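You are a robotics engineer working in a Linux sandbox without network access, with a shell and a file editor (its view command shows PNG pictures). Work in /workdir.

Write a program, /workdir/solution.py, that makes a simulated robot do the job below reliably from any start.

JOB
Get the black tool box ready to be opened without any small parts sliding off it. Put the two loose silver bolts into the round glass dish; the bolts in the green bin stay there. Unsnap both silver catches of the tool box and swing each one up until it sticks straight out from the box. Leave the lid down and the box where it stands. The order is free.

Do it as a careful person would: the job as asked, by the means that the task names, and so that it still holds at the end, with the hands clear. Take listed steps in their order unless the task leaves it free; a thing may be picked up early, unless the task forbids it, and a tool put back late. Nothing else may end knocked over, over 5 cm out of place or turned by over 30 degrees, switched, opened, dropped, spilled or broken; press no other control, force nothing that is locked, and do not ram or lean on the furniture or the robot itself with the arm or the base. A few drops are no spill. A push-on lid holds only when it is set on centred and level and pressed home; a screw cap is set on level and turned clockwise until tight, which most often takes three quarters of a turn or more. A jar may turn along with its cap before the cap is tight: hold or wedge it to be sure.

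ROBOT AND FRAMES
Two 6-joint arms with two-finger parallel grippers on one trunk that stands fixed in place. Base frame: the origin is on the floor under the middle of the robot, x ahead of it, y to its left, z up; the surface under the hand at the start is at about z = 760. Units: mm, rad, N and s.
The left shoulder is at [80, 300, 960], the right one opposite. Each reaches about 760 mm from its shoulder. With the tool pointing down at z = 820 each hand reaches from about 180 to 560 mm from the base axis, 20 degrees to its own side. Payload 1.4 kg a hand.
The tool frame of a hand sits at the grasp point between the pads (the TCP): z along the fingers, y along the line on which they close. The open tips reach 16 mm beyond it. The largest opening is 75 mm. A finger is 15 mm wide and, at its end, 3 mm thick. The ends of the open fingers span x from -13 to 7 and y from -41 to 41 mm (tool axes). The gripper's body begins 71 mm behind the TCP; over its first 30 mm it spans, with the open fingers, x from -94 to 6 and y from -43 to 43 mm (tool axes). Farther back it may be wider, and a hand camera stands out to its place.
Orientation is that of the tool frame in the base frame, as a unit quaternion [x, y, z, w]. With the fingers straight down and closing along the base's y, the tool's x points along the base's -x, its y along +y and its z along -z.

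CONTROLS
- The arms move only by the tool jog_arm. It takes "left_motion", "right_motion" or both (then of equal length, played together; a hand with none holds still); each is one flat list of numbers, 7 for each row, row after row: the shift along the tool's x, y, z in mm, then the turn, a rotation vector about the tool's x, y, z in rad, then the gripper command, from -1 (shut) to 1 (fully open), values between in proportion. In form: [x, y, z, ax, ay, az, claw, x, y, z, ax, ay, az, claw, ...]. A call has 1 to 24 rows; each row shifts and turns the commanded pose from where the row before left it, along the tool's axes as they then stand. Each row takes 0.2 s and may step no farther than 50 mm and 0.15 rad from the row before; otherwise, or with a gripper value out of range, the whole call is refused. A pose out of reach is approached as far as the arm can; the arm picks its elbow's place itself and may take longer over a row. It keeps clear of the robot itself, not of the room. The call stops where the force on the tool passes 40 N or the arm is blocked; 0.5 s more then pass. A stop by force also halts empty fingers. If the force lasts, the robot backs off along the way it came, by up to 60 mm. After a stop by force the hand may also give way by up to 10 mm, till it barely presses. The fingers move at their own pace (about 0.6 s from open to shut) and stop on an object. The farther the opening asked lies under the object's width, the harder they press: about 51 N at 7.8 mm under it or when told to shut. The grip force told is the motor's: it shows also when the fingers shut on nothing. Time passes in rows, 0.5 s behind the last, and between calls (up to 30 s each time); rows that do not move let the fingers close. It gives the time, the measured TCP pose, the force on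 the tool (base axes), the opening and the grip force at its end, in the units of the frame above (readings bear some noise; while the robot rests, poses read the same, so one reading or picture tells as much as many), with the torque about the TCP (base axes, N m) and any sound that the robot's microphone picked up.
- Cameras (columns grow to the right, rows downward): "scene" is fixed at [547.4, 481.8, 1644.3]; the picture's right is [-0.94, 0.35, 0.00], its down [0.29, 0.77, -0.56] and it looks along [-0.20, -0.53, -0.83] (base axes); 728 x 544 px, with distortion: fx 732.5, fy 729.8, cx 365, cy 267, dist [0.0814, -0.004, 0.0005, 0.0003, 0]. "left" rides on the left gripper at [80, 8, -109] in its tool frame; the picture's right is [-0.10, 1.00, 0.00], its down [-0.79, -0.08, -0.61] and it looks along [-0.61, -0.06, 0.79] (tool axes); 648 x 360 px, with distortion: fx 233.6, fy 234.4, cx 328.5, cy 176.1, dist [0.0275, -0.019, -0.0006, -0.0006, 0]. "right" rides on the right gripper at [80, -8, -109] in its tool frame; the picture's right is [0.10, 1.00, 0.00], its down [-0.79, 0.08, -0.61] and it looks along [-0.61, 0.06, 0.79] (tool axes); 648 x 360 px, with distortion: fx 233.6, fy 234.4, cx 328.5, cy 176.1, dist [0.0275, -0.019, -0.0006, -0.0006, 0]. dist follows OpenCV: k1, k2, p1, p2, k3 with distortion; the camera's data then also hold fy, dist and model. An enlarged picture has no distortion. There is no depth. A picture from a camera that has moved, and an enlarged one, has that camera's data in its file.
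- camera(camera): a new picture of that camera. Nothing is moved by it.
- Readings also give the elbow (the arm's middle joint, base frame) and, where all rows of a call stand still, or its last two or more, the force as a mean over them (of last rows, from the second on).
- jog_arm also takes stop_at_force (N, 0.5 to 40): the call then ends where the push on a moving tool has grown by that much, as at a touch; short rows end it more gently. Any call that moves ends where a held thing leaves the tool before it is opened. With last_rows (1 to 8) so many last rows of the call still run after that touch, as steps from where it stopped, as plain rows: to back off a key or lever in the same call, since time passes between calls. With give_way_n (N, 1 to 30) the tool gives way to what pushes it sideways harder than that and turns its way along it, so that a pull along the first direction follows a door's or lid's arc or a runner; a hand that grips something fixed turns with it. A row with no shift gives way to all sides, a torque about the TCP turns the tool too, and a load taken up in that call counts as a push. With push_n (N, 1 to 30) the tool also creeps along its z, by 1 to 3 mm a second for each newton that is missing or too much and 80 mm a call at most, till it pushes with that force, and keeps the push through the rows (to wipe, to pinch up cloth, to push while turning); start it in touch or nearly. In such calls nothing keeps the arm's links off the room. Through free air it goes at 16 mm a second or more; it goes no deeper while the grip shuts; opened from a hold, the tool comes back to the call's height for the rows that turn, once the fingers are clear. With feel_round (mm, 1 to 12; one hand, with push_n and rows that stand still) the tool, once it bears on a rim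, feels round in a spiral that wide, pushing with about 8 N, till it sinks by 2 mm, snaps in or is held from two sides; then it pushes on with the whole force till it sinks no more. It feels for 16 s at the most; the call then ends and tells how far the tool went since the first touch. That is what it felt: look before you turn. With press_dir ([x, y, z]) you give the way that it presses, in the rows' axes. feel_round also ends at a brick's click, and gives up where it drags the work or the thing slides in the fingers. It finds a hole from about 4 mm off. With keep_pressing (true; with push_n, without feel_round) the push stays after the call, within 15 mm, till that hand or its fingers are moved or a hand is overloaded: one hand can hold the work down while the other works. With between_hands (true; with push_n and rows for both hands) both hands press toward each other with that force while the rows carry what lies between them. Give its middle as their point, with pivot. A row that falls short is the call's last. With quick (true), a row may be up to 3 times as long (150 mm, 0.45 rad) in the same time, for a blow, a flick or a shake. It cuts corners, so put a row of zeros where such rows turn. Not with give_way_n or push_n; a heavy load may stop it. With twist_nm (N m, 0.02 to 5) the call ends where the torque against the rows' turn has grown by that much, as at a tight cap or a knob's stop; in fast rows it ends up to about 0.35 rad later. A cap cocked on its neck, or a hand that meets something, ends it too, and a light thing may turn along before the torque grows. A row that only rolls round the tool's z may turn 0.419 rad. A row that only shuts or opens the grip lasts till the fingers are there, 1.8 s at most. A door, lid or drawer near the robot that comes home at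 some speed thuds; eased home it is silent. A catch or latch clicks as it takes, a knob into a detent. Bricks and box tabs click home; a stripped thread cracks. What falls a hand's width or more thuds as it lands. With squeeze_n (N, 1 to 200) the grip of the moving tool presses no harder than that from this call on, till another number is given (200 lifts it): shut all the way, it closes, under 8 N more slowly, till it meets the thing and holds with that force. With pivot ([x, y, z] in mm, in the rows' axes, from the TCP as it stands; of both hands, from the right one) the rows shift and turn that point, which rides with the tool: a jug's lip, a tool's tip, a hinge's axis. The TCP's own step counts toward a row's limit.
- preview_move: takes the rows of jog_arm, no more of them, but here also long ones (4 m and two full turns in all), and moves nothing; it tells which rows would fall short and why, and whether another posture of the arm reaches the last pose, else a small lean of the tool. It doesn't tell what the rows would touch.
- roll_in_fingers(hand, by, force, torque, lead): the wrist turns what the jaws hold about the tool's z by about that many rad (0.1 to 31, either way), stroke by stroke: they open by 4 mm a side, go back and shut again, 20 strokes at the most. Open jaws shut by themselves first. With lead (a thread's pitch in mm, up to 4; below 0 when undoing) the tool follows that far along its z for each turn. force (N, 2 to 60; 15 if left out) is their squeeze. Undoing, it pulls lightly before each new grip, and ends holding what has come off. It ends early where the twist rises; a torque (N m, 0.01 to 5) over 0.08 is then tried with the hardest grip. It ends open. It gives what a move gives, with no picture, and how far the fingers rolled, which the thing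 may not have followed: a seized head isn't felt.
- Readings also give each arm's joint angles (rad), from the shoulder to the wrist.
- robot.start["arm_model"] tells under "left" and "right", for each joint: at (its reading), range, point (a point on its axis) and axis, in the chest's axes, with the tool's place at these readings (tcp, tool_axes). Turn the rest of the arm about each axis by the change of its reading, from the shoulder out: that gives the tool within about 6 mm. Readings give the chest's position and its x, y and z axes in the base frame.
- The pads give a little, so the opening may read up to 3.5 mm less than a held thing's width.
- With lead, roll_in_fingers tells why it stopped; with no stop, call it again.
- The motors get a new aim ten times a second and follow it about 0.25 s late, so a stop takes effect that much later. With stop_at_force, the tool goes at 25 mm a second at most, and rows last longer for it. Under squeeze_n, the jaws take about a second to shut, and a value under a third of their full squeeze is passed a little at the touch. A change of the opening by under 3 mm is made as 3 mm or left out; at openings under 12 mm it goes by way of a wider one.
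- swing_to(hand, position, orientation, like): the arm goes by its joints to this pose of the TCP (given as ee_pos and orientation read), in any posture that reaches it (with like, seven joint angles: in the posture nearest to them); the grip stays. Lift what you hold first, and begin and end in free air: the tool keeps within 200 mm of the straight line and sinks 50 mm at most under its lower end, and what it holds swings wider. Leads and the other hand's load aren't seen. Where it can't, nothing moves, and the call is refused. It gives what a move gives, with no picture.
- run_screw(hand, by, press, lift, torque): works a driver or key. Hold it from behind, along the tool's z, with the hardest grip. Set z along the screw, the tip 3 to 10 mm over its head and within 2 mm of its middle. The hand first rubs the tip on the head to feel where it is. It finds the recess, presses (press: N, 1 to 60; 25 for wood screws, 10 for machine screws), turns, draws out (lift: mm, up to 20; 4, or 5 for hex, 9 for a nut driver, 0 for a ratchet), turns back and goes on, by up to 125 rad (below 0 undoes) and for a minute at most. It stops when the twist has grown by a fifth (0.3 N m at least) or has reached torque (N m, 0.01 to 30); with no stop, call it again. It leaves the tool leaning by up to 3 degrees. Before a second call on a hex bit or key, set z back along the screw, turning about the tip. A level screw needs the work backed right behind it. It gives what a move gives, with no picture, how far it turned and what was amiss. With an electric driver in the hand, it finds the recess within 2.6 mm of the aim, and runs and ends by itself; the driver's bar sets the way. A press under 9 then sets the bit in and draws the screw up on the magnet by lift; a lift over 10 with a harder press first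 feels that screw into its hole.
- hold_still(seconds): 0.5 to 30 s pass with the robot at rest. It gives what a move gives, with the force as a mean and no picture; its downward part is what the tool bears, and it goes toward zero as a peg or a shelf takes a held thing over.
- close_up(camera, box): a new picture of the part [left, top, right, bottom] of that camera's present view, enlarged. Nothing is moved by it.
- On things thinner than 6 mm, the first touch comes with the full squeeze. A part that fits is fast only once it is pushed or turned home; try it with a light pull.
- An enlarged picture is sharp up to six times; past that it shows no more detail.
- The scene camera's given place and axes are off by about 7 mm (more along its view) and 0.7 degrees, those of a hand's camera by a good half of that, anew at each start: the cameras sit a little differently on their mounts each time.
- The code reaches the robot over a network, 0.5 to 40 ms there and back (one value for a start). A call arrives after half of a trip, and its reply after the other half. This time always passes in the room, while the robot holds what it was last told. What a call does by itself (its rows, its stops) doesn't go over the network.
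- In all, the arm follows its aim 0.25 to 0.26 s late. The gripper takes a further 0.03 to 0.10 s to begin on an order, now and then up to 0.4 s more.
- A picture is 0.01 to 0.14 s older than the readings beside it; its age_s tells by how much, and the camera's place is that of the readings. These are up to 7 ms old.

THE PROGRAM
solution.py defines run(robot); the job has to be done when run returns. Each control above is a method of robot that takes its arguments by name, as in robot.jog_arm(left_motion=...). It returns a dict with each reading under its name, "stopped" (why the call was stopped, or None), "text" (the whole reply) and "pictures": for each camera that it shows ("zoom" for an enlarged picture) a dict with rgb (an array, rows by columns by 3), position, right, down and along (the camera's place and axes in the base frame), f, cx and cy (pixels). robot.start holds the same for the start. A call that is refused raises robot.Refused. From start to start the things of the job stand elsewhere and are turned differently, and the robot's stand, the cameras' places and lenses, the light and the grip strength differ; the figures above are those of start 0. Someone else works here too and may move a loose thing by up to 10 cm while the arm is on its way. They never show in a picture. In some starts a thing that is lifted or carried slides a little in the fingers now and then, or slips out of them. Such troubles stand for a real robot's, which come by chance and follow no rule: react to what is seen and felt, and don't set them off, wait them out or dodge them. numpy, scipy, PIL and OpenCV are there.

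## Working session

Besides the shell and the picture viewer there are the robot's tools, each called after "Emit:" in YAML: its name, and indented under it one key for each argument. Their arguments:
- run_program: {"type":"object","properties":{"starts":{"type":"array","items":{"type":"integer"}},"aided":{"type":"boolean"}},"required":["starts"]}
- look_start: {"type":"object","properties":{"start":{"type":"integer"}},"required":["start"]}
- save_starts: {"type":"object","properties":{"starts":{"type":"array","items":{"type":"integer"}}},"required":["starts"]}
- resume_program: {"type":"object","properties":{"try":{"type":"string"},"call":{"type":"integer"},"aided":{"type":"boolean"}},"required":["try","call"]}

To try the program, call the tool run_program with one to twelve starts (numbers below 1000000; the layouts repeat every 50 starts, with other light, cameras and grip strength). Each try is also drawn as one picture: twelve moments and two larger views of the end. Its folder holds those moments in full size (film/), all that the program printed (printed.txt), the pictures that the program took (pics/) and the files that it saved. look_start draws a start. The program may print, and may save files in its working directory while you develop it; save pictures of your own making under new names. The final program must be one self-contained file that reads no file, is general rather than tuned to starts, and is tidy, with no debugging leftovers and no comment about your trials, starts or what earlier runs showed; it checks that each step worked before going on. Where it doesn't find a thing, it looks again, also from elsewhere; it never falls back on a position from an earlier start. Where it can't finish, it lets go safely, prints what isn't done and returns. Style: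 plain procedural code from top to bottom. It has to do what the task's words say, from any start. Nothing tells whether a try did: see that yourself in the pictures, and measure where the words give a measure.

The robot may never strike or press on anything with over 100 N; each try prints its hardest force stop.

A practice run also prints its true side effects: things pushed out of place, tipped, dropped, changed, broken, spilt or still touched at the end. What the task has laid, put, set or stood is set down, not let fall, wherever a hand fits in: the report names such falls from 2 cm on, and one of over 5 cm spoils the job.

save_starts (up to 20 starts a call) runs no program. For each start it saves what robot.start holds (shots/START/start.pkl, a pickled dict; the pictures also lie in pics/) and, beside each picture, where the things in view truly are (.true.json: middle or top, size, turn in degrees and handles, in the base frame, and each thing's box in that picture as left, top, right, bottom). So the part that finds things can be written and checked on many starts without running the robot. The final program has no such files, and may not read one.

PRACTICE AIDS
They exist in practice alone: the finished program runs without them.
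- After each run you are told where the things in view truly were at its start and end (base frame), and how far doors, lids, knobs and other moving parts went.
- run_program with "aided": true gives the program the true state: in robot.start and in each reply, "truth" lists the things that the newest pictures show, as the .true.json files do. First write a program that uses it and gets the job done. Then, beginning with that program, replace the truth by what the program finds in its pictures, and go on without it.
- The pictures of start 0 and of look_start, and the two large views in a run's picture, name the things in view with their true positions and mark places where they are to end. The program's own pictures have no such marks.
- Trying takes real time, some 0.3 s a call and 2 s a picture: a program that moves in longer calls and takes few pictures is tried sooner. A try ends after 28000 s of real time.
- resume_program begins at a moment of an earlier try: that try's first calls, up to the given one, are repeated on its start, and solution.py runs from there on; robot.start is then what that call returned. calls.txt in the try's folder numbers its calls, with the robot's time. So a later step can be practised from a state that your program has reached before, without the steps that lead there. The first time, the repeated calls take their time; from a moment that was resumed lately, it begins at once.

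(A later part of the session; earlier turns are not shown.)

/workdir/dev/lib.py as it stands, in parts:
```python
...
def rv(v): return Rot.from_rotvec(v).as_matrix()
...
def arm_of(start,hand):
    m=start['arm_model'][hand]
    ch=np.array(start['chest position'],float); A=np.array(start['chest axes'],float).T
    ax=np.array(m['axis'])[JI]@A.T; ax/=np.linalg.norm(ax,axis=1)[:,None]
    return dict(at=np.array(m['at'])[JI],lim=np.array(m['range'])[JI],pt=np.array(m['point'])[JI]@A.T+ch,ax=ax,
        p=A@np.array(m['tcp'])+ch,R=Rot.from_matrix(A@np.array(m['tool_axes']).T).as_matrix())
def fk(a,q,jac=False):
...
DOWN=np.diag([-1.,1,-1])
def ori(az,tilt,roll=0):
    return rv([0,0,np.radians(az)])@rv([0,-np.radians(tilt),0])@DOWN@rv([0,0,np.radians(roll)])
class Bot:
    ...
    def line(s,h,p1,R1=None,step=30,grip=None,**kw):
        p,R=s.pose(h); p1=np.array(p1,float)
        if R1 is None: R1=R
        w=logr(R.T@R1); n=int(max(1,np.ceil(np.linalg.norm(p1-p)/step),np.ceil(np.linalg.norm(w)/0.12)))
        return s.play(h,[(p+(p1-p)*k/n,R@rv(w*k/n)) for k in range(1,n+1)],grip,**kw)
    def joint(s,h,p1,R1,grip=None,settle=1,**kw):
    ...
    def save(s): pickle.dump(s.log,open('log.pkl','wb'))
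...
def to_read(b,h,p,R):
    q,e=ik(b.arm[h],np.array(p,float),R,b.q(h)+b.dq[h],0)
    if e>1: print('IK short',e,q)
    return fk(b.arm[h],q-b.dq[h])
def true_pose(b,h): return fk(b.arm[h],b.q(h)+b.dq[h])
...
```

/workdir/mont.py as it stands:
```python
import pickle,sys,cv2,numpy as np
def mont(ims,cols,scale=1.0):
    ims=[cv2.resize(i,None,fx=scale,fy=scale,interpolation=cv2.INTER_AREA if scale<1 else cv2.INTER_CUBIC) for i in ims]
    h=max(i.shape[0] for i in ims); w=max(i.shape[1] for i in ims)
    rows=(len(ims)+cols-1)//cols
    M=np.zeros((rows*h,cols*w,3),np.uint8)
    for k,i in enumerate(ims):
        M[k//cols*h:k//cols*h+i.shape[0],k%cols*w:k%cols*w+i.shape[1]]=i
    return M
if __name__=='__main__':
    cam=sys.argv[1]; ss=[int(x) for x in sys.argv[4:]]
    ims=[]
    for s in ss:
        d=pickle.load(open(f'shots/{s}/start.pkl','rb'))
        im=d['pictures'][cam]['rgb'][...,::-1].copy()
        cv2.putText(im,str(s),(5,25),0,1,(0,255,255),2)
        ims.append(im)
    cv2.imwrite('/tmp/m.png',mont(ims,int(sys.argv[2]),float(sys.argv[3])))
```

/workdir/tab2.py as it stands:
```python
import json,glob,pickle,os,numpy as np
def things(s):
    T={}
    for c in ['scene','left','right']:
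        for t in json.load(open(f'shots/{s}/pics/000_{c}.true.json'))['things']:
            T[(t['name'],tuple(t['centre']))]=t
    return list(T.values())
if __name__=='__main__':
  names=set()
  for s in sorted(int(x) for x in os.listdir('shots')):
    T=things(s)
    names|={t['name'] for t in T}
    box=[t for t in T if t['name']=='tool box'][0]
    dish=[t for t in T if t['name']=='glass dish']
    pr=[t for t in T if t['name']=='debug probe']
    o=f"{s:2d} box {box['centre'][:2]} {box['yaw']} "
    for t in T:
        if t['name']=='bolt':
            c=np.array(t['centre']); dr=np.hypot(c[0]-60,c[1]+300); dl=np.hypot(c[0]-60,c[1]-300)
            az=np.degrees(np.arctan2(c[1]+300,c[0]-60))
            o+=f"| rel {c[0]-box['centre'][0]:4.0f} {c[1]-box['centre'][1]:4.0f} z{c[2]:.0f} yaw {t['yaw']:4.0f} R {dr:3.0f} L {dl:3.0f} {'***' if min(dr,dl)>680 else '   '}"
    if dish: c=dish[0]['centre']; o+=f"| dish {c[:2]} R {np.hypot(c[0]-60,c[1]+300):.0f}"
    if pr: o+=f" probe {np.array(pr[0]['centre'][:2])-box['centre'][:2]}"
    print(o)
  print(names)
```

View /workdir/start0/pics/000_scene.png

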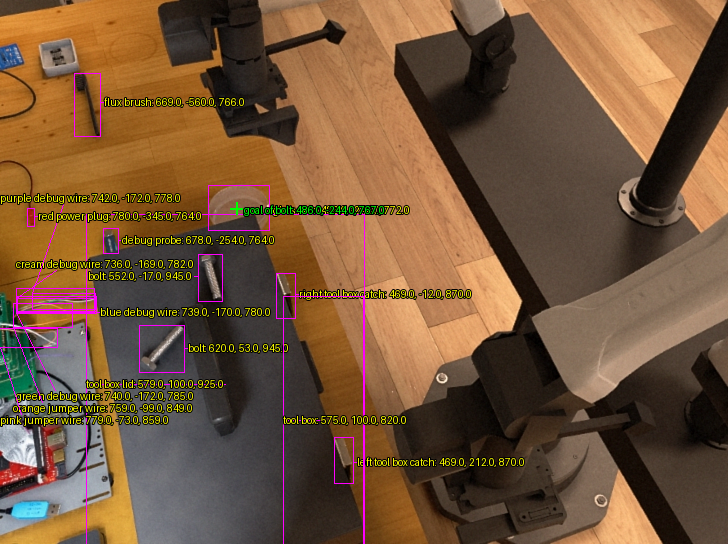

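```bash
cd /workdir; python tab2.py; python mont.py scene 4 0.6 0 1 2 3 4 5 6 7 8 9 10 11; python -c "
import pickle
d=pickle.load(open('shots/0/start.pkl','rb'))
print(d['arm_model']['right'])
"
```

```text
 0 box [575.0, 100.0] -90.0 | rel  -23 -117 z945 yaw   89 R 568 L 585    | rel   45  -47 z945 yaw -141 R 662 L 612    | dish [486.0, -244.0] R 430 probe [ 103. -354.]
 1 box [625.0, 100.0] -90.0 | rel  -48  -32 z945 yaw -124 R 635 L 567    | rel   48 -185 z945 yaw  164 R 650 L 724    | dish [536.0, -321.0] R 476 probe [ 103. -354.]
 2 box [675.0, 50.0] -90.0 | rel  -74 -100 z945 yaw  124 R 596 L 644    | rel  -12 -103 z945 yaw -122 R 652 L 699    | dish [569.0, -349.0] R 511 probe [ 103. -354.]
 3 box [675.0, 0.0] -90.0 | rel   61   -3 z945 yaw  -58 R 738 L 741 ***| rel  -63   12 z945 yaw  -96 R 634 L 623    | dish [688.0, -425.0] R 640 probe [ 103. -354.]
 4 box [575.0, 0.0] -90.0 | rel   62 -166 z945 yaw   42 R 592 L 742    | rel   26  -80 z945 yaw  -85 R 584 L 661    | dish [494.0, -378.0] R 441 probe [ 103. -354.]
 5 box [675.0, 100.0] -90.0 | rel   63 -124 z945 yaw -139 R 732 L 751 ***| rel  -17 -100 z945 yaw  -66 R 669 L 669    | dish [625.0, -170.0] R 580 probe [ 103. -354.]
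 6 box [575.0, 0.0] -90.0 | rel    8 -105 z945 yaw  157 R 558 L 661    | rel  -62   -6 z945 yaw  130 R 540 L 547    | dish [543.0, -337.0] R 484 probe [ 103. -354.]
 7 box [625.0, 0.0] -90.0 | rel   48 -107 z945 yaw  -11 R 643 L 736    | rel  -74 -172 z943 yaw    3 R 507 L 681    | dish [599.0, -345.0] R 541
 8 box [625.0, 50.0] -90.0 | rel   55  -89 z945 yaw   -7 R 673 L 707    | rel  -51 -165 z945 yaw -145 R 546 L 661    | dish [667.0, -260.0] R 608 probe [ 103. -354.]
 9 box [575.0, 0.0] -90.0 | rel   36 -168 z945 yaw  -59 R 567 L 723    | rel   57  -69 z945 yaw  173 R 617 L 681    | dish [533.0, -423.0] R 489 probe [ 103. -354.]
10 box [625.0, 50.0] -90.0 | rel  -44  -32 z945 yaw   -7 R 610 L 592    | rel  -27 -142 z945 yaw -105 R 577 L 666    | dish [666.0, -315.0] R 606 probe [ 103. -354.]
11 box [625.0, 50.0] -90.0 | rel  -21  -30 z945 yaw  -98 R 631 L 612    | rel   -9 -103 z945 yaw  136 R 608 L 659    | dish [651.0, -253.0] R 593 probe [ 103. -354.]
12 box [625.0, 100.0] -90.0 | rel   42 -163 z945 yaw  135 R 652 L 707    | rel  -79 -148 z945 yaw  105 R 547 L 598    | dish [575.0, -247.0] R 518 probe [ 103. -354.]
13 box [625.0, 100.0] -90.0 | rel   -7 -174 z945 yaw  -77 R 602 L 672    | rel  -50  -71 z945 yaw   73 R 611 L 582    | dish [603.0, -246.0] R 546 probe [ 103. -354.]
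14 box [675.0, 50.0] -90.0 | rel   16 -176 z945 yaw -129 R 655 L 761    | rel  -39  -93 z945 yaw   59 R 631 L 670    | dish [556.0, -246.0] R 499 probe [ 103. -354.]
15 box [575.0, 50.0] -90.0 | rel    6 -160 z945 yaw   24 R 555 L 663    | rel  -66 -165 z945 yaw   81 R 486 L 611    | dish [579.0, -285.0] R 519 probe [ 103. -354.]
16 box [675.0, 50.0] -90.0 | rel   27 -104 z945 yaw   61 R 688 L 733 ***| rel  -79 -176 z945 yaw  -96 R 564 L 685    | dish [592.0, -381.0] R 538
17 box [575.0, 100.0] -90.0 | rel   20 -120 z945 yaw  112 R 604 L 623    | rel  -81  -70 z945 yaw  -96 R 545 L 511    | dish [451.0, -268.0] R 392 probe [ 103. -354.]
18 box [575.0, 50.0] -90.0 | rel  -38  -51 z945 yaw   71 R 563 L 564    | rel   25 -156 z945 yaw  127 R 574 L 676    | dish [526.0, -346.0] R 468 probe [ 103. -354.]
19 box [625.0, 100.0] -90.0 | rel   73  -69 z945 yaw  138 R 719 L 692 ***| rel  -44 -109 z945 yaw  -66 R 597 L 606    | dish [630.0, -269.0] R 571 probe [ 103. -354.]
20 box [625.0, 0.0] -90.0 | rel    0 -111 z945 yaw   12 R 596 L 699    | rel  -66  -89 z945 yaw  -84 R 542 L 633    | dish [569.0, -397.0] R 518
21 box [575.0, 0.0] -90.0 | rel    6 -157 z945 yaw  -20 R 540 L 693    | rel  -37  -21 z945 yaw -112 R 553 L 576    | dish [608.0, -316.0] R 548 probe [ 103. -354.]
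22 box [675.0, 100.0] -90.0 | rel   82  -87 z945 yaw   31 R 764 L 754 ***| rel  -55 -171 z945 yaw   62 R 605 L 672    | dish [592.0, -250.0] R 534 probe [ 103. -354.]
23 box [625.0, 50.0] -90.0 | rel  -11  -99 z945 yaw  -78 R 608 L 655    | rel  -68 -171 z945 yaw  145 R 528 L 651    | dish [605.0, -297.0] R 545 probe [ 103. -354.]
24 box [575.0, 100.0] -90.0 | rel   63  -33 z945 yaw  -51 R 685 L 623    | rel  -53  -41 z945 yaw -136 R 585 L 521    | dish [490.0, -286.0] R 430 probe [ 103. -354.]
25 box [575.0, 0.0] -90.0 | rel  -12  -98 z945 yaw   40 R 542 L 641    | rel   56  -33 z945 yaw   59 R 630 L 661    | dish [570.0, -424.0] R 525 probe [ 103. -354.]
26 box [675.0, 100.0] -90.0 | rel   64 -122 z945 yaw  131 R 734 L 751 ***| rel  -65  -77 z945 yaw -151 R 638 L 616    | dish [559.0, -239.0] R 503 probe [ 103. -354.]
27 box [575.0, 50.0] -90.0 | rel  -35  -34 z945 yaw -109 R 575 L 558    | rel  -52 -160 z945 yaw -177 R 500 L 618    | dish [612.0, -346.0] R 554 probe [ 103. -354.]
28 box [625.0, 50.0] -90.0 | rel   93 -105 z945 yaw   80 R 702 L 748 ***| rel  -43 -159 z945 yaw   47 R 556 L 663    | dish [589.0, -382.0] R 535 probe [ 103. -354.]
29 box [625.0, 50.0] -90.0 | rel   67  -83 z945 yaw  100 R 686 L 714 ***| rel  -47  -73 z945 yaw -134 R 587 L 610    | dish [576.0, -279.0] R 516 probe [ 103. -354.]
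30 box [625.0, 0.0] -90.0 | rel   29 -104 z945 yaw -133 R 626 L 718    | rel  -51  -98 z945 yaw   62 R 552 L 650    | dish [632.0, -346.0] R 574 probe [ 103. -354.]
31 box [625.0, 50.0] -90.0 | rel  -72 -182 z945 yaw -153 R 521 L 655    | rel  -60  -34 z945 yaw  -90 R 596 L 579    | dish [605.0, -382.0] R 551 probe [ 103. -354.]
32 box [625.0, 100.0] -90.0 | rel   68  -82 z945 yaw   46 R 708 L 693 ***| rel  -48  -72 z945 yaw  168 R 612 L 584    | dish [535.0, -218.0] R 482 probe [ 103. -354.]
33 box [575.0, 0.0] -90.0 | rel   21 -139 z945 yaw   76 R 560 L 693    | rel  -68  -15 z945 yaw  -46 R 530 L 547    | dish [580.0, -392.0] R 528 probe [ 103. -354.]
34 box [675.0, 50.0] -90.0 | rel   55  -81 z945 yaw   -9 R 722 L 747 ***| rel  -15 -142 z945 yaw  -68 R 635 L 717    | dish [576.0, -279.0] R 516 probe [ 103. -354.]
35 box [575.0, 100.0] -90.0 | rel    1  -87 z945 yaw  158 R 604 L 590    | rel  -62  -56 z945 yaw   98 R 569 L 520    | dish [494.0, -246.0] R 437 probe [ 103. -354.]
36 box [625.0, 100.0] -90.0 | rel  -78  -64 z945 yaw  104 R 592 L 554    | rel  -27 -125 z945 yaw  -95 R 604 L 629    | dish [626.0, -255.0] R 568 probe [ 103. -354.]
37 box [625.0, 0.0] -90.0 | rel   71  -32 z945 yaw  171 R 690 L 717 ***| rel  -42  -52 z945 yaw  -41 R 579 L 630    | dish [575.0, -397.0] R 524 probe [ 103. -354.]
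38 box [675.0, 50.0] -90.0 | rel   26 -167 z945 yaw  141 R 667 L 765    | rel  -36  -87 z945 yaw   75 R 636 L 670    | dish [561.0, -257.0] R 503
39 box [575.0, 50.0] -90.0 | rel   75 -152 z945 yaw   99 R 622 L 714    | rel  -68  -78 z945 yaw  -31 R 523 L 554    | dish [498.0, -293.0] R 438 probe [ 103. -354.]
{'purple wire', 'flux brush', 'USB dock', 'red power plug', 'orange jumper wire', 'left tool box catch', 'debug probe', 'green debug wire', 'glass dish', 'cream debug wire', 'bolt', 'blue debug wire', 'purple debug wire', 'tool box', 'tool box lid', 'small logic chip', 'long white jumper wire', 'right tool box catch', 'pink jumper wire'}
{'at': [0.00471, 0.46792, 0.0, 1.62926, 1.05715, 1.57882, -0.00401], 'range': [[-2.58309, 3.01942], [-1.53589, 2.05949], [0.0, 0.0], [0.03491, 3.05433], [-1.53589, 1.53589], [0.03491, 3.10669], [-2.05949, 2.05949]], 'point': [[60.0, -300.0, -40.9], [80.0, -299.9, 0.0], [80.0, -299.9, 0.0], [199.1, -299.3, 235.6], [441.1, -298.2, 164.4], [479.6, -298.0, 89.9], [439.6, -298.5, 55.1]], 'axis': [[0.0, 0.0, 1.0], [-0.0048, 1.0, 0.0], [0.0, 0.0, 0.0], [-0.0048, 1.0, 0.0], [-0.0048, 1.0, 0.0], [-0.9999, -0.0048, 0.0129], [-0.0128, -0.0082, -0.9999]], 'slides': [False, False, False, False, False, False, False], 'tcp': [394.0, -299.9, -75.3], 'tool_axes': [[-0.9999, -0.0088, 0.0129], [-0.0089, 0.9999, -0.008], [-0.0128, -0.0082, -0.9999]]}
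```

View /tmp/m.png

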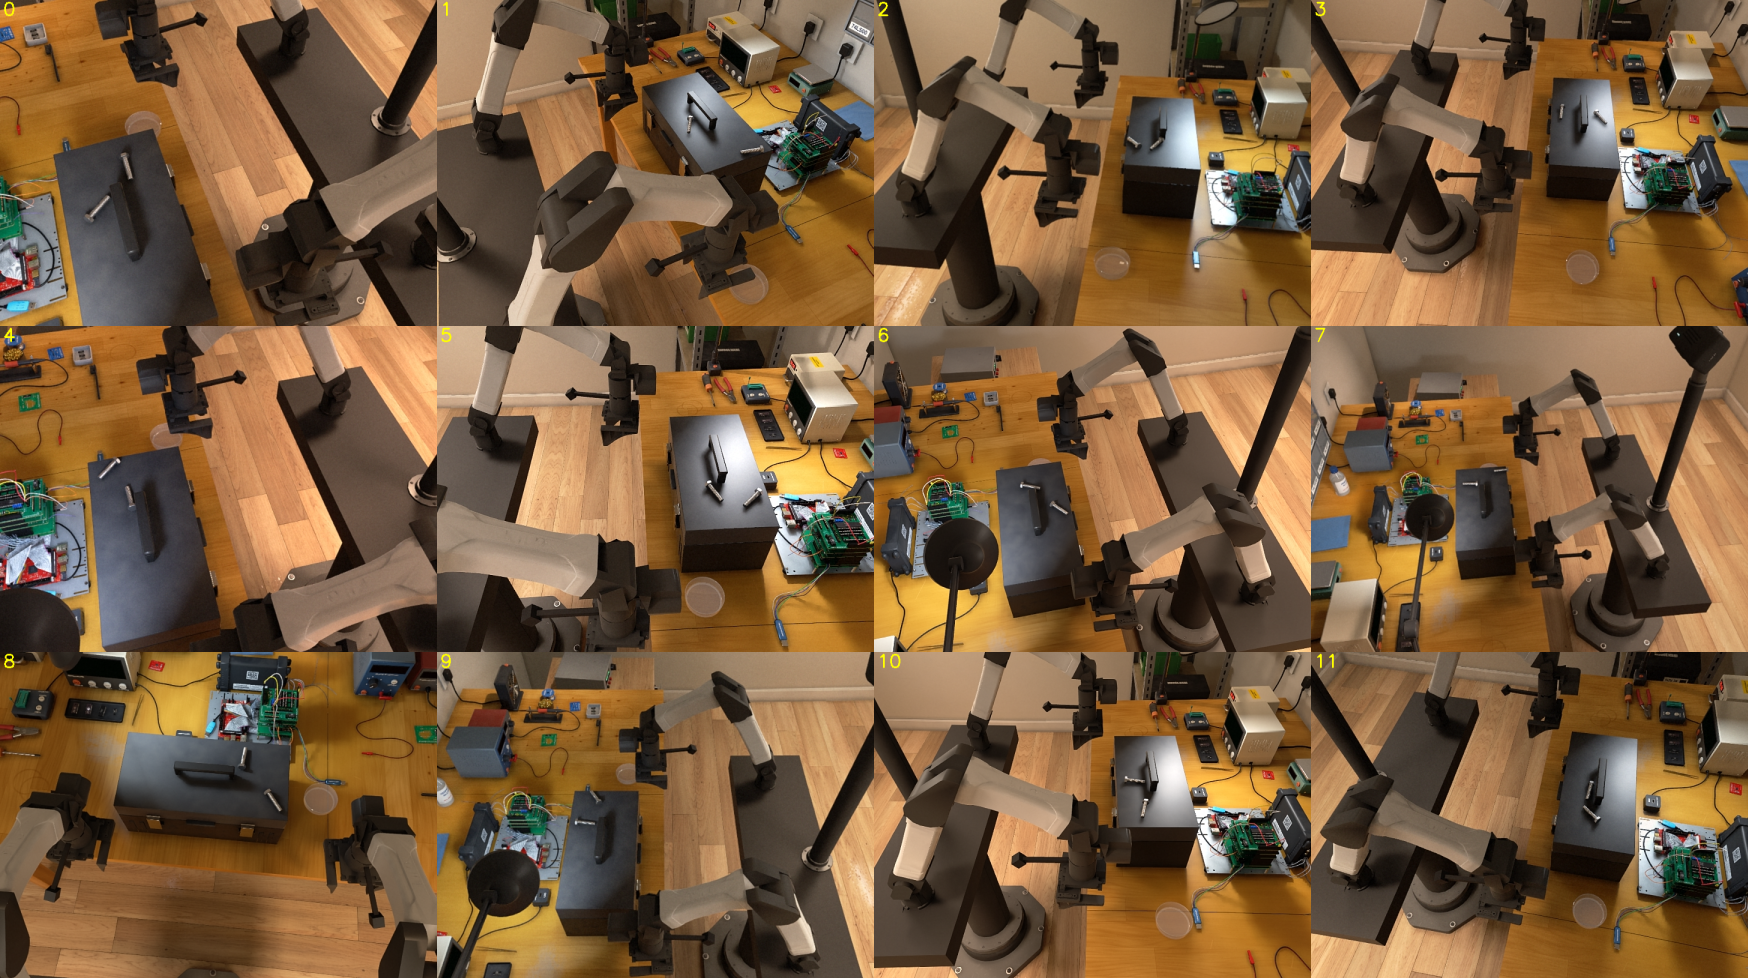

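```bash
cd /workdir; cat > dev/e6.py <<'EOF'
def run(robot):
    b=Bot(robot); h='right'
    b.dq={'right':np.radians([-0.23,-0.16,0.12,-0.53,-0.86,3.56])}
    b.line(h,[400,-400,920],ori(-15,20))
    pts=np.array([[7,9,16],[7,-9,16],[-13,9,16],[-13,-9,16],[6,43,-71],[6,-43,-71],[-94,43,-71],[-94,-43,-71]],float)
    out=[]
    for op in (12,45):
      g=op/37.5-1
      for T in (30,40,50,60,70):
        for ph in ((-117,-90,-60,-30,0,30,60,90,117) if T in(30,50,70) else (117,90,60,30,0,-30,-60,-90,-117)):
            R=ori(-20,T,ph); n=-R[2]
            pp=pts.copy(); pp[:4,1]=np.sign(pp[:4,1])*(op/2+3)
            tipH=(pp[:4]@n).max(); bodyH=(pp[4:]@n).max(); camH=np.array([80,-8,-109])@n+18
            H=max(tipH,bodyH,camH)
            p=np.array([600,-490,760+H+25.])
            r=b.joint(h,*to_read(b,h,p+[0,0,20],R),grip=g,settle=0)
            r=b.line(h,*to_read(b,h,np.r_[p[:2],760+min(H,max(tipH,camH)+8)-22],R),step=8)
            pt,Rt=true_pose(b,h); n=-Rt[2]
            tipH=(pp[:4]@n).max(); bodyH=(pp[4:]@n).max(); camH=np.array([80,-8,-109])@n
            print(op,T,ph,'n',n,'h %.1f tip %.1f body %.1f cam %.1f'%(pt[2]-760,tipH,bodyH,camH),'F',r[h+'_force'],r[h+'_opening'])
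            out.append((op,T,ph,n,pt[2]-760,r[h+'_opening']))
            b.line(h,*to_read(b,h,p+[0,0,30],R))
    pickle.dump(out,open('sup.pkl','wb'))
EOF
cat dev/lib.py dev/e6.py > solution.py
```

```text
(no output)
```

Emit:
run_program:
  starts: [1]
  aided: true

```text
start 1: the program ran to its end; ended at 433 s after 271 calls; force stops 3, the hardest at 46 N; side effects: none; picture: runs/012_start1/film.png
truly, at the start (base frame, mm): bolt middle [577.0, 68.0, 945.0], turned -124.0 degrees; glass dish middle [536.0, -321.0, 772.0], turned -96.0 degrees; bolt middle [673.0, -85.0, 945.0], turned 164.0 degrees; right tool box catch middle [519.0, -12.0, 870.0], turned to -0.0 degrees (shut 0.0, open 100.0); left tool box catch middle [519.0, 212.0, 870.0], turned to -0.0 degrees (shut 0.0, open 100.0); tool box lid middle [629.0, 100.0, 925.0], turned to -0.0 degrees (shut 0.0, open 105.0); tool box middle [625.0, 100.0, 820.0], turned -90.0 degrees; debug probe middle [728.0, -254.0, 764.0], turned -90.0 degrees; cream debug wire middle [786.0, -169.0, 782.0]; green debug wire middle [790.0, -172.0, 785.0]; blue debug wire middle [789.0, -170.0, 780.0]; purple debug wire middle [792.0, -172.0, 778.0]; flux brush middle [719.0, -560.0, 766.0], turned -90.0 degrees
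truly, at the end (base frame, mm): bolt middle [577.0, 68.0, 945.0], turned -124.0 degrees; glass dish middle [536.0, -321.0, 772.0], turned -96.0 degrees; bolt middle [673.0, -85.0, 945.0], turned 164.0 degrees; right tool box catch middle [519.0, -12.0, 870.0], turned to -0.0 degrees (shut 0.0, open 100.0); left tool box catch middle [519.0, 212.0, 870.0], turned to -0.0 degrees (shut 0.0, open 100.0); flux brush middle [719.0, -560.0, 766.0], turned -90.0 degrees; scrap tray middle [745.0, -690.0, 770.0], turned -90.0 degrees; dead logic chip middle [747.0, -690.0, 768.0], turned -89.0 degrees; dead logic chip middle [749.0, -710.0, 768.0], turned -83.0 degrees; debug probe middle [728.0, -254.0, 764.0], turned -90.0 degrees; red power plug middle [830.0, -345.0, 764.0], turned -90.0 degrees; tool box lid middle [629.0, 100.0, 925.0], turned to -0.0 degrees (shut 0.0, open 105.0); tool box middle [625.0, 100.0, 820.0], turned -90.0 degrees; two-core power lead middle [892.0, -394.0, 763.0]; serial board middle [910.0, -520.0, 764.0], turned -86.0 degrees; iron cord middle [899.0, -588.0, 768.0]
truly, parts that move: right tool box catch turns from 0 (shut) to 100 (open) degrees: -0 at the start, -0 to -0 on the way, -0 at the end; left tool box catch turns from 0 (shut) to 100 (open) degrees: -0 at the start, -0 to -0 on the way, -0 at the end; tool box lid turns from 0 (shut) to 105 (open) degrees: -0 at the start, -0 to -0 on the way, -0 at the end
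1.4 F [-7.1, 2.1, 4.0] 44.6
45 50 -30 n [0.68 0.39 0.61] h 23.1 tip 24.7 body -22.5 cam -15.2 F [-1.4, -0.1, 3.3] 44.6
45 50 0 n [ 0.79 -0.    0.62] h 13.8 tip 15.5 body -39.1 cam -4.6 F [-9.0, 3.7, 8.5] 44.6
45 50 30 n [ 0.68 -0.39  0.62] h 24.0 tip 24.7 body -23.3 cam -10.5 F [-3.1, 1.1, 4.3] 44.6
45 50 60 n [ 0.4  -0.68  0.62] h 28.9 tip 30.0 body -12.3 cam -30.2 F [-2.3, 1.1, 4.7] 44.6
45 50 90 n [-0.01 -0.78  0.62] h 28.3 tip 30.0 body -9.4 cam -62.0 F [-9.2, 3.7, 10.6] 44.6
45 50 117 n [-0.36 -0.71  0.61] h 33.6 tip 32.5 body 20.8 cam -89.0 F [-6.3, 3.1, 7.3] 44.5
45 60 117 n [-0.41 -0.82  0.4 ] h 52.3 tip 32.6 body 45.2 cam -69.6 F [-6.3, 1.6, 9.3] 44.3
45 60 90 n [ 0.   -0.88  0.47] h 28.6 tip 30.0 body 4.9 cam -43.7 F [-7.3, 3.0, 6.1] 44.6
   ! stopped in row 8 (right hand): the force on the tool passed its limit at 40 N (the readings are from after the stop); the commanded pose is now the measured one []
45 60 60 n [ 0.44 -0.75  0.49] h 29.3 tip 30.1 body 0.3 cam -12.2 F [-0.1, 0.0, 0.1] 44.6
45 60 30 n [ 0.76 -0.44  0.48] h 23.5 tip 24.3 body -10.7 cam 11.4 F [-5.6, 1.1, 8.6] 44.6
45 60 0 n [0.87 0.   0.49] h 28.7 tip 14.0 body -29.4 cam 16.3 F [-6.7, 1.1, 6.4] 44.6
45 60 -30 n [0.77 0.44 0.47] h 22.2 tip 24.0 body -9.7 cam 6.9 F [-9.2, 2.8, 9.5] 44.6
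45 60 -60 n [0.44 0.76 0.47] h 29.0 tip 30.1 body 2.1 cam -22.1 F [-6.7, 2.2, 6.2] 44.6
45 60 -90 n [-0.01  0.89  0.46] h 28.2 tip 30.1 body 6.2 cam -57.4 F [-8.7, 2.3, 8.0] 44.5
IK short 2.1325390310630055 [-0.24  0.79  1.96 -0.64  1.68 -2.04]
45 60 -117 n [-0.4   0.81  0.43] h 50.4 tip 32.7 body 42.1 cam -84.8 F [-5.7, 0.5, 9.8] 44.5
IK short 5.469928434982274 [-0.23  0.83  2.02 -0.92  1.69 -2.04]
45 70 -117 n [-0.42  0.88  0.21] h 65.8 tip 31.4 body 62.3 cam -63.7 F [-7.3, 1.0, 10.6] 44.1
45 70 -90 n [0.   0.95 0.3 ] h 28.4 tip 29.2 body 19.3 cam -40.7 F [-3.6, 1.4, 4.2] 44.6
45 70 -60 n [0.48 0.82 0.31] h 28.5 tip 29.2 body 16.1 cam -1.9 F [-6.4, 2.0, 6.4] 44.6
45 70 -30 n [0.81 0.48 0.33] h 39.3 tip 23.2 body 1.7 cam 24.8 F [-7.6, 3.8, 8.6] 44.6
45 70 0 n [ 0.94 -0.01  0.34] h 54.1 tip 12.1 body -18.1 cam 38.6 F [-8.6, 2.2, 10.2] 44.6
45 70 30 n [ 0.81 -0.49  0.33] h 48.7 tip 23.4 body 2.5 cam 32.8 F [-4.1, 0.8, 9.3] 44.6
45 70 60 n [ 0.47 -0.83  0.29] h 26.4 tip 29.2 body 18.1 cam 13.0 F [-10.8, 4.2, 9.7] 44.5
45 70 90 n [ 0.   -0.96  0.28] h 28.9 tip 29.0 body 21.4 cam -22.5 F [-4.7, 1.3, 7.3] 44.3
45 70 117 n [-0.43 -0.87  0.22] h 66.5 tip 31.5 body 62.4 cam -52.2 F [-10.0, 5.5, 13.1] 44.3
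```

```bash
cd /workdir; cut -c1-120 runs/012_start1/printed.txt
```

```text
12 30 -117 n [-0.24  0.45  0.86] h 18.2 tip 21.0 body -18.5 cam -116.5 F [-6.9, 2.7, 9.6] 11.8
12 30 -90 n [-0.01  0.51  0.86] h 18.1 tip 18.5 body -37.9 cam -98.3 F [-8.5, 1.6, 7.4] 11.8
12 30 -60 n [0.27 0.45 0.85] h 18.8 tip 19.6 body -39.3 cam -74.8 F [-3.2, 0.6, 4.4] 11.8
12 30 -30 n [0.44 0.25 0.86] h 18.7 tip 19.1 body -47.8 cam -60.6 F [-2.3, 1.5, 7.5] 11.8
12 30 0 n [ 0.53 -0.    0.85] h 16.6 tip 17.3 body -56.9 cam -49.9 F [0.9, 0.6, 3.5] 11.8
12 30 30 n [ 0.45 -0.27  0.85] h 18.5 tip 19.2 body -46.1 cam -54.2 F [-3.1, 2.3, 3.4] 11.6
12 30 60 n [ 0.26 -0.45  0.85] h 19.1 tip 19.5 body -39.4 cam -68.1 F [-2.9, 2.1, 4.7] 11.8
12 30 90 n [ 0.   -0.53  0.85] h 17.8 tip 18.3 body -37.5 cam -88.2 F [-3.8, 2.3, 5.0] 11.8
12 30 117 n [-0.24 -0.47  0.85] h 18.5 tip 20.9 body -17.6 cam -107.7 F [-4.3, 0.7, 3.2] 11.8
12 40 117 n [-0.3  -0.6   0.74] h 18.7 tip 21.2 body 1.3 cam -100.5 F [-3.6, 1.6, 4.7] 11.6
12 40 90 n [-0.   -0.66  0.75] h 16.3 tip 18.0 body -24.4 cam -76.9 F [-4.7, 2.3, 5.4] 11.8
12 40 60 n [ 0.34 -0.58  0.74] h 18.3 tip 19.5 body -26.0 cam -49.3 F [-5.2, 2.3, 5.1] 11.6
12 40 30 n [ 0.58 -0.33  0.75] h 18.2 tip 19.0 body -35.5 cam -32.8 F [-3.3, -0.5, 5.1] 11.8
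12 40 0 n [ 0.67 -0.    0.74] h 16.7 tip 16.6 body -48.7 cam -27.5 F [-0.4, -0.6, 2.3] 11.8
12 40 -30 n [0.58 0.34 0.74] h 18.2 tip 19.0 body -34.8 cam -37.4 F [-0.8, 0.2, 4.7] 11.6
12 40 -60 n [0.33 0.58 0.75] h 19.2 tip 19.5 body -26.1 cam -59.4 F [-1.9, 0.2, 6.0] 11.8
12 40 -90 n [0.   0.67 0.75] h 16.3 tip 17.9 body -24.3 cam -86.5 F [-6.2, 1.9, 5.4] 11.6
12 40 -117 n [-0.3   0.6   0.74] h 19.3 tip 21.2 body 1.3 cam -109.5 F [-2.3, 1.5, 3.8] 11.8
12 50 -117 n [-0.36  0.71  0.61] h 20.6 tip 20.8 body 20.3 cam -100.8 F [-5.3, 1.0, 6.4] 11.6
12 50 -90 n [-0.    0.78  0.62] h 16.3 tip 17.1 body -10.4 cam -74.6 F [-7.4, 1.8, 6.0] 11.6
12 50 -60 n [0.39 0.68 0.62] h 17.9 tip 18.8 body -12.6 cam -41.5 F [-8.1, 2.6, 5.9] 11.8
12 50 -30 n [0.68 0.39 0.62] h 17.4 tip 18.2 body -23.3 cam -16.5 F [-1.7, 1.3, 4.1] 11.8
12 50 0 n [0.79 0.   0.62] h 14.3 tip 15.4 body -39.2 cam -4.6 F [-1.7, 1.6, 3.7] 11.6
12 50 30 n [ 0.68 -0.39  0.62] h 17.8 tip 18.2 body -22.9 cam -9.5 F [-1.3, 0.2, 3.1] 11.6
12 50 60 n [ 0.39 -0.68  0.62] h 17.1 tip 18.8 body -12.0 cam -30.3 F [-4.3, 1.6, 6.1] 11.6
12 50 90 n [ 0.   -0.79  0.62] h 15.0 tip 16.9 body -9.8 cam -60.6 F [-3.8, 1.0, 5.2] 11.6
12 50 117 n [-0.35 -0.71  0.61] h 21.4 tip 20.8 body 20.4 cam -89.2 F [-4.2, 2.2, 5.7] 11.6
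12 60 117 n [-0.4  -0.81  0.42] h 37.5 tip 19.3 body 42.7 cam -72.1 F [-8.3, 2.6, 10.2] 11.4
12 60 90 n [-0.   -0.89  0.46] h 14.0 tip 15.4 body 5.5 cam -43.4 F [-3.9, 2.3, 6.0] 11.6
12 60 60 n [ 0.45 -0.76  0.47] h 16.5 tip 17.5 body 1.9 cam -9.6 F [-6.2, 3.0, 4.8] 11.6
12 60 30 n [ 0.75 -0.44  0.49] h 21.6 tip 17.1 body -11.7 cam 10.1 F [-1.7, -0.4, 7.2] 11.8
12 60 0 n [0.87 0.01 0.49] h 28.9 tip 14.0 body -29.0 cam 16.8 F [-6.8, 2.0, 6.9] 11.8
12 60 -30 n [0.75 0.46 0.48] h 15.4 tip 17.1 body -10.1 cam 3.3 F [-11.2, 5.1, 12.3] 11.6
12 60 -60 n [0.44 0.77 0.47] h 16.5 tip 17.5 body 2.4 cam -21.6 F [-7.5, 3.3, 5.6] 11.6
12 60 -90 n [-0.01  0.89  0.45] h 14.0 tip 15.4 body 7.1 cam -57.0 F [-8.6, 2.9, 8.2] 11.6
IK short 2.1325492968488726 [-0.24  0.79  1.96 -0.64  1.68 -2.04]
12 60 -117 n [-0.4   0.81  0.44] h 36.2 tip 19.4 body 41.0 cam -85.9 F [-5.7, 2.1, 11.1] 11.8
IK short 5.469798306562699 [-0.23  0.83  2.02 -0.92  1.69 -2.04]
12 70 -117 n [-0.41  0.89  0.18] h 58.2 tip 16.3 body 64.0 cam -59.7 F [-9.0, 0.6, 13.3] 11.8
   ! None [('right hand out of reach, approached as far as the arm can', 'row 2 (row 2: joint 6 at its end (1 is at the 
12 70 -90 n [0.01 0.95 0.3 ] h 17.6 tip 13.5 body 19.5 cam -39.6 F [-3.7, 1.2, 6.1] 11.8
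12 70 -60 n [0.48 0.82 0.31] h 15.6 tip 15.7 body 16.2 cam -1.9 F [-4.1, 2.0, 5.5] 11.6
12 70 -30 n [0.81 0.48 0.34] h 38.9 tip 15.4 body 1.4 cam 24.4 F [-6.5, 3.2, 10.8] 11.8
12 70 0 n [ 0.94 -0.    0.34] h 54.3 tip 12.0 body -18.1 cam 38.6 F [-9.0, 3.5, 10.7] 11.8
12 70 30 n [ 0.81 -0.49  0.32] h 49.1 tip 15.2 body 3.1 cam 33.7 F [-7.8, 2.2, 11.2] 11.8
12 70 60 n [ 0.43 -0.85  0.31] h 20.2 tip 15.6 body 17.4 cam 7.8 F [-6.5, 1.7, 9.2] 11.8
12 70 90 n [-0.01 -0.96  0.27] h 20.9 tip 13.1 body 23.7 cam -22.4 F [-5.2, 2.6, 9.6] 11.8
12 70 117 n [-0.43 -0.88  0.22] h 52.3 tip 17.0 body 62.0 cam -51.6 F [-5.0, 1.7, 9.5] 11.2
IK short 451.43945234288054 [-0.32  0.67  1.94  0.01  1.59  2.06]
IK short 451.30843044237326 [-0.32  0.86  1.93 -0.18  1.58  2.06]
   ! stopped in row 8 (right hand): the force on the tool passed its limit at 46 N (the readings are from after the stop
45 30 -117 n [-0.29 -0.41  0.86] h 24.3 tip 28.1 body -16.7 cam -113.7 F [-1.1, -1.0, 2.9] 44.6
IK short 451.2785528747539 [-0.32  0.64  1.93  0.04  1.58  2.06]
IK short 551.7485055387476 [-0.3   0.66  2.02 -0.06  1.6   2.06]
IK short 551.5544663543087 [-0.3   0.87  2.01 -0.27  1.6   2.06]
   ! stopped in row 9 (right hand): the force on the tool passed its limit at 45 N (the readings are from after the stop
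45 30 -90 n [-0.26 -0.46  0.85] h 25.5 tip 28.7 body -15.8 cam -109.6 F [0.0, -1.1, 3.0] 44.6
IK short 550.8001475419561 [-0.31  0.62  2.03 -0.04  1.58  2.06]
45 30 -60 n [0.25 0.44 0.86] h 25.0 tip 26.7 body -40.9 cam -77.2 F [-6.2, 2.0, 9.0] 44.6
45 30 -30 n [0.45 0.25 0.85] h 22.3 tip 23.3 body -47.0 cam -58.7 F [-5.3, 2.0, 4.8] 44.6
45 30 0 n [0.53 0.   0.85] h 17.3 tip 17.3 body -56.8 cam -49.7 F [-5.7, 2.4, 4.1] 44.6
45 30 30 n [ 0.46 -0.26  0.85] h 23.2 tip 23.5 body -46.2 cam -53.6 F [-2.1, 1.2, 3.6] 44.6
45 30 60 n [ 0.26 -0.46  0.85] h 26.4 tip 27.1 body -39.2 cam -67.9 F [1.0, -0.5, 4.0] 44.6
45 30 90 n [ 0.   -0.52  0.86] h 26.1 tip 26.9 body -38.5 cam -89.1 F [-3.6, 1.5, 3.9] 44.6
45 30 117 n [-0.24 -0.47  0.85] h 26.6 tip 28.7 body -17.6 cam -108.1 F [-0.6, -0.8, 3.1] 44.6
45 40 117 n [-0.3  -0.59  0.75] h 28.5 tip 31.0 body 1.0 cam -100.7 F [-1.7, 0.8, 3.2] 44.6
45 40 90 n [-0.01 -0.66  0.75] h 27.8 tip 28.9 body -24.6 cam -77.1 F [-7.4, 2.8, 7.4] 44.6
45 40 60 n [ 0.33 -0.58  0.75] h 28.2 tip 29.0 body -26.1 cam -49.9 F [-0.3, 0.6, 2.9] 44.6
45 40 30 n [ 0.58 -0.33  0.75] h 23.8 tip 24.3 body -35.9 cam -33.2 F [-2.2, 0.6, 6.7] 44.6
45 40 0 n [ 0.66 -0.    0.76] h 14.9 tip 16.7 body -49.6 cam -29.9 F [-4.6, 1.8, 6.1] 44.6
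45 40 -30 n [0.57 0.33 0.76] h 23.4 tip 24.4 body -36.3 cam -39.7 F [-0.7, -0.1, 5.2] 44.6
45 40 -60 n [0.33 0.58 0.74] h 28.2 tip 29.0 body -26.0 cam -59.0 F [0.4, -0.1, 2.0] 44.6
45 40 -90 n [0.   0.67 0.74] h 27.4 tip 29.0 body -24.1 cam -86.3 F [-2.4, 0.5, 4.8] 44.6
45 40 -117 n [-0.3   0.6   0.74] h 28.5 tip 31.0 body 1.1 cam -110.0 F [-3.1, 2.4, 5.1] 44.6
45 50 -117 n [-0.35  0.71  0.61] h 31.8 tip 32.4 body 20.3 cam -100.5 F [-8.4, 3.0, 6.9] 44.5
45 50 -90 n [-0.    0.78  0.62] h 28.0 tip 30.0 body -10.1 cam -74.1 F [-8.8, 3.3, 5.9] 44.6
45 50 -60 n [0.4  0.68 0.62] h 29.8 tip 30.0 body -12.7 cam -41.4 F [-7.1, 2.1, 4.0] 44.6
45 50 -30 n [0.68 0.39 0.61] h 23.1 tip 24.7 body -22.5 cam -15.2 F [-1.4, -0.1, 3.3] 44.6
45 50 0 n [ 0.79 -0.    0.62] h 13.8 tip 15.5 body -39.1 cam -4.6 F [-9.0, 3.7, 8.5] 44.6
45 50 30 n [ 0.68 -0.39  0.62] h 24.0 tip 24.7 body -23.3 cam -10.5 F [-3.1, 1.1, 4.3] 44.6
45 50 60 n [ 0.4  -0.68  0.62] h 28.9 tip 30.0 body -12.3 cam -30.2 F [-2.3, 1.1, 4.7] 44.6
45 50 90 n [-0.01 -0.78  0.62] h 28.3 tip 30.0 body -9.4 cam -62.0 F [-9.2, 3.7, 10.6] 44.6
45 50 117 n [-0.36 -0.71  0.61] h 33.6 tip 32.5 body 20.8 cam -89.0 F [-6.3, 3.1, 7.3] 44.5
45 60 117 n [-0.41 -0.82  0.4 ] h 52.3 tip 32.6 body 45.2 cam -69.6 F [-6.3, 1.6, 9.3] 44.3
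45 60 90 n [ 0.   -0.88  0.47] h 28.6 tip 30.0 body 4.9 cam -43.7 F [-7.3, 3.0, 6.1] 44.6
   ! stopped in row 8 (right hand): the force on the tool passed its limit at 40 N (the readings are from after the stop
45 60 60 n [ 0.44 -0.75  0.49] h 29.3 tip 30.1 body 0.3 cam -12.2 F [-0.1, 0.0, 0.1] 44.6
45 60 30 n [ 0.76 -0.44  0.48] h 23.5 tip 24.3 body -10.7 cam 11.4 F [-5.6, 1.1, 8.6] 44.6
45 60 0 n [0.87 0.   0.49] h 28.7 tip 14.0 body -29.4 cam 16.3 F [-6.7, 1.1, 6.4] 44.6
45 60 -30 n [0.77 0.44 0.47] h 22.2 tip 24.0 body -9.7 cam 6.9 F [-9.2, 2.8, 9.5] 44.6
45 60 -60 n [0.44 0.76 0.47] h 29.0 tip 30.1 body 2.1 cam -22.1 F [-6.7, 2.2, 6.2] 44.6
45 60 -90 n [-0.01  0.89  0.46] h 28.2 tip 30.1 body 6.2 cam -57.4 F [-8.7, 2.3, 8.0] 44.5
IK short 2.1325390310630055 [-0.24  0.79  1.96 -0.64  1.68 -2.04]
45 60 -117 n [-0.4   0.81  0.43] h 50.4 tip 32.7 body 42.1 cam -84.8 F [-5.7, 0.5, 9.8] 44.5
IK short 5.469928434982274 [-0.23  0.83  2.02 -0.92  1.69 -2.04]
45 70 -117 n [-0.42  0.88  0.21] h 65.8 tip 31.4 body 62.3 cam -63.7 F [-7.3, 1.0, 10.6] 44.1
45 70 -90 n [0.   0.95 0.3 ] h 28.4 tip 29.2 body 19.3 cam -40.7 F [-3.6, 1.4, 4.2] 44.6
45 70 -60 n [0.48 0.82 0.31] h 28.5 tip 29.2 body 16.1 cam -1.9 F [-6.4, 2.0, 6.4] 44.6
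45 70 -30 n [0.81 0.48 0.33] h 39.3 tip 23.2 body 1.7 cam 24.8 F [-7.6, 3.8, 8.6] 44.6
45 70 0 n [ 0.94 -0.01  0.34] h 54.1 tip 12.1 body -18.1 cam 38.6 F [-8.6, 2.2, 10.2] 44.6
45 70 30 n [ 0.81 -0.49  0.33] h 48.7 tip 23.4 body 2.5 cam 32.8 F [-4.1, 0.8, 9.3] 44.6
45 70 60 n [ 0.47 -0.83  0.29] h 26.4 tip 29.2 body 18.1 cam 13.0 F [-10.8, 4.2, 9.7] 44.5
45 70 90 n [ 0.   -0.96  0.28] h 28.9 tip 29.0 body 21.4 cam -22.5 F [-4.7, 1.3, 7.3] 44.3
45 70 117 n [-0.43 -0.87  0.22] h 66.5 tip 31.5 body 62.4 cam -52.2 F [-10.0, 5.5, 13.1] 44.3
```

```bash
cd /workdir; cat > /tmp/par.py <<'EOF'
import sys; sys.path.insert(0,'/workdir/dev')
from lib import *
a=arm_of(pickle.load(open('/workdir/shots/0/start.pkl','rb')),'right')
p,R,J,pts=fk(a,a['at'],True); print(pts,a['ax'],a['lim'])
for q3 in (0.035,0.1,0.2,0.3,0.4):
    q=a['at'].copy(); q[2]=q3; _,_,_,pts=fk(a,q,True); print(q3,np.linalg.norm(pts[3]-pts[1]))
# zero
q=np.array([0,0,0,0,np.pi/2,0]); print(fk(a,q,True))
L=514
res=[]
for T in np.arange(20,85,1.):
  for psi in np.arange(-50,51,2.5):
    for ph in np.arange(0,115,2.5):
        R=rv([0,-np.radians(T),0])@DOWN@rv([np.radians(psi),0,0])@rv([0,0,np.radians(ph)])
        n=-R[2]
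        ok=True
        for op in (12,34):
            tip=max(np.array([x,y*(op/2+3),16])@n for x in(-6,7) for y in(-1,1))-1
            body=max([np.array([-94,y*(op/2+33),-72])@n for y in(-1,1)]+[np.array([6,y*43,-71])@n for y in(-1,1)]+[np.array([80,-8,-109])@n+16])
            if body>tip-2: ok=False
        if not ok: continue
        v=R@[0,0,13]+R@[44,0,0]+R[:,2]*165.2+rv([0,-np.radians(T),0])@[0,0,-74.5]
        hgt=942-v[2]-960
        reach=np.hypot(20+np.sqrt(L*L-hgt*hgt)+v[0],v[1])
        y=R[:,1]; azt=np.arctan2(v[1],20+np.sqrt(L*L-hgt*hgt)+v[0])
        res.append((reach,np.degrees(np.arcsin(abs(y[2]))),T,psi,ph,np.degrees(np.arctan2(y[1],y[0])-azt)%180,np.degrees(np.arccos(n[2]))))
res=np.array(res)
for I in (1,10,15,20,25,30,35,40,45,50,55):
    for lo,hi in((0,85),(86,120)):
        r=res[(res[:,1]<=I)&(res[:,4]>=lo)&(res[:,4]<=hi)]
        if len(r): print(I,r[r[:,0].argmax()])
np.save('/tmp/res.npy',res)
EOF
python /tmp/par.py
```

```text
[[  60.1 -300.   919.2]
 [  80.1 -299.9  960.1]
 [ 199.2 -299.3 1195.7]
 [ 441.2 -298.2 1124.5]
 [ 479.7 -298.  1050. ]
 [ 439.7 -298.5 1015.2]] [[ 0.    0.    1.  ]
 [-0.    1.    0.  ]
 [-0.    1.    0.  ]
 [-0.    1.    0.  ]
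 [-1.   -0.    0.01]
 [-0.01 -0.01 -1.  ]] [[-2.58  3.02]
 [-1.54  2.06]
 [ 0.03  3.05]
 [-1.54  1.54]
 [ 0.03  3.11]
 [-2.06  2.06]]
0.035 513.5342378353297
0.1 514.9819486095347
0.2 516.1473350003997
0.3 516.0232893494646
0.4 514.6101221885441
(array([  64.16, -299.99, 1709.39]), array([[ 1., -0.,  0.],
       [ 0.,  1., -0.],
       [-0.,  0.,  1.]]), array([[  -0.01,  749.29,  485.3 ,  240.29,    0.01,   -0.06],
       [   4.06,    0.07,    0.04,    0.02, -166.3 ,   43.93],
       [   0.  ,   15.94,   15.97,  -44.05,    0.02,    0.01],
       [   0.  ,   -0.  ,   -0.  ,   -0.  ,    1.  ,    0.  ],
       [   0.  ,    1.  ,    1.  ,    1.  ,    0.  ,   -0.  ],
       [   1.  ,    0.  ,   -0.  ,   -0.  ,   -0.  ,    1.  ]]), array([[  60.1 , -300.  ,  919.2 ],
       [  80.1 , -299.99,  960.1 ],
       [  80.14, -299.97, 1224.09],
       [  20.11, -300.03, 1469.11],
       [ -19.33, -300.02, 1543.11],
       [  20.22, -300.04, 1578.42]]))
1 [676.38   0.87  52.     5.     5.    83.98  52.17]
10 [678.83   9.73  52.    10.    20.    71.23  52.68]
10 [617.06   9.15  23.   -35.   112.5  148.8   41.06]
15 [684.09  14.9   53.     5.    22.5   72.15  53.16]
15 [634.23  14.61  28.   -32.5  112.5  148.69  41.87]
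20 [690.88  19.76  54.     7.5   30.    65.95  54.36]
20 [648.73  19.86  32.   -27.5  112.5  148.33  41.22]
25 [698.13  24.81  55.    10.    37.5   59.78  55.61]
25 [663.68  24.34  36.   -25.   112.5  147.9   42.84]
30 [704.54  29.24  56.    10.    42.5   56.45  56.59]
30 [679.62  29.58  40.   -20.   112.5  147.19  43.96]
35 [714.83  34.27  58.    10.    47.5   53.54  58.54]
35 [695.91  34.79  44.   -15.   112.5  146.2   45.99]
40 [723.12  39.45  60.     5.    50.    54.59  60.13]
40 [712.1   39.95  48.   -10.   112.5  144.83  48.78]
45 [732.53  44.41  62.     5.    55.    51.53  62.12]
45 [724.37  44.19  51.    -5.   112.5  143.45  51.18]
50 [743.38  49.65  64.    10.    62.5   44.04  64.42]
50 [736.67  49.22  54.     2.5  112.5  141.62  54.04]
55 [751.83  54.78  66.    10.    67.5   40.12  66.39]
55 [745.87  54.33  57.     7.5  110.   143.08  57.32]
```

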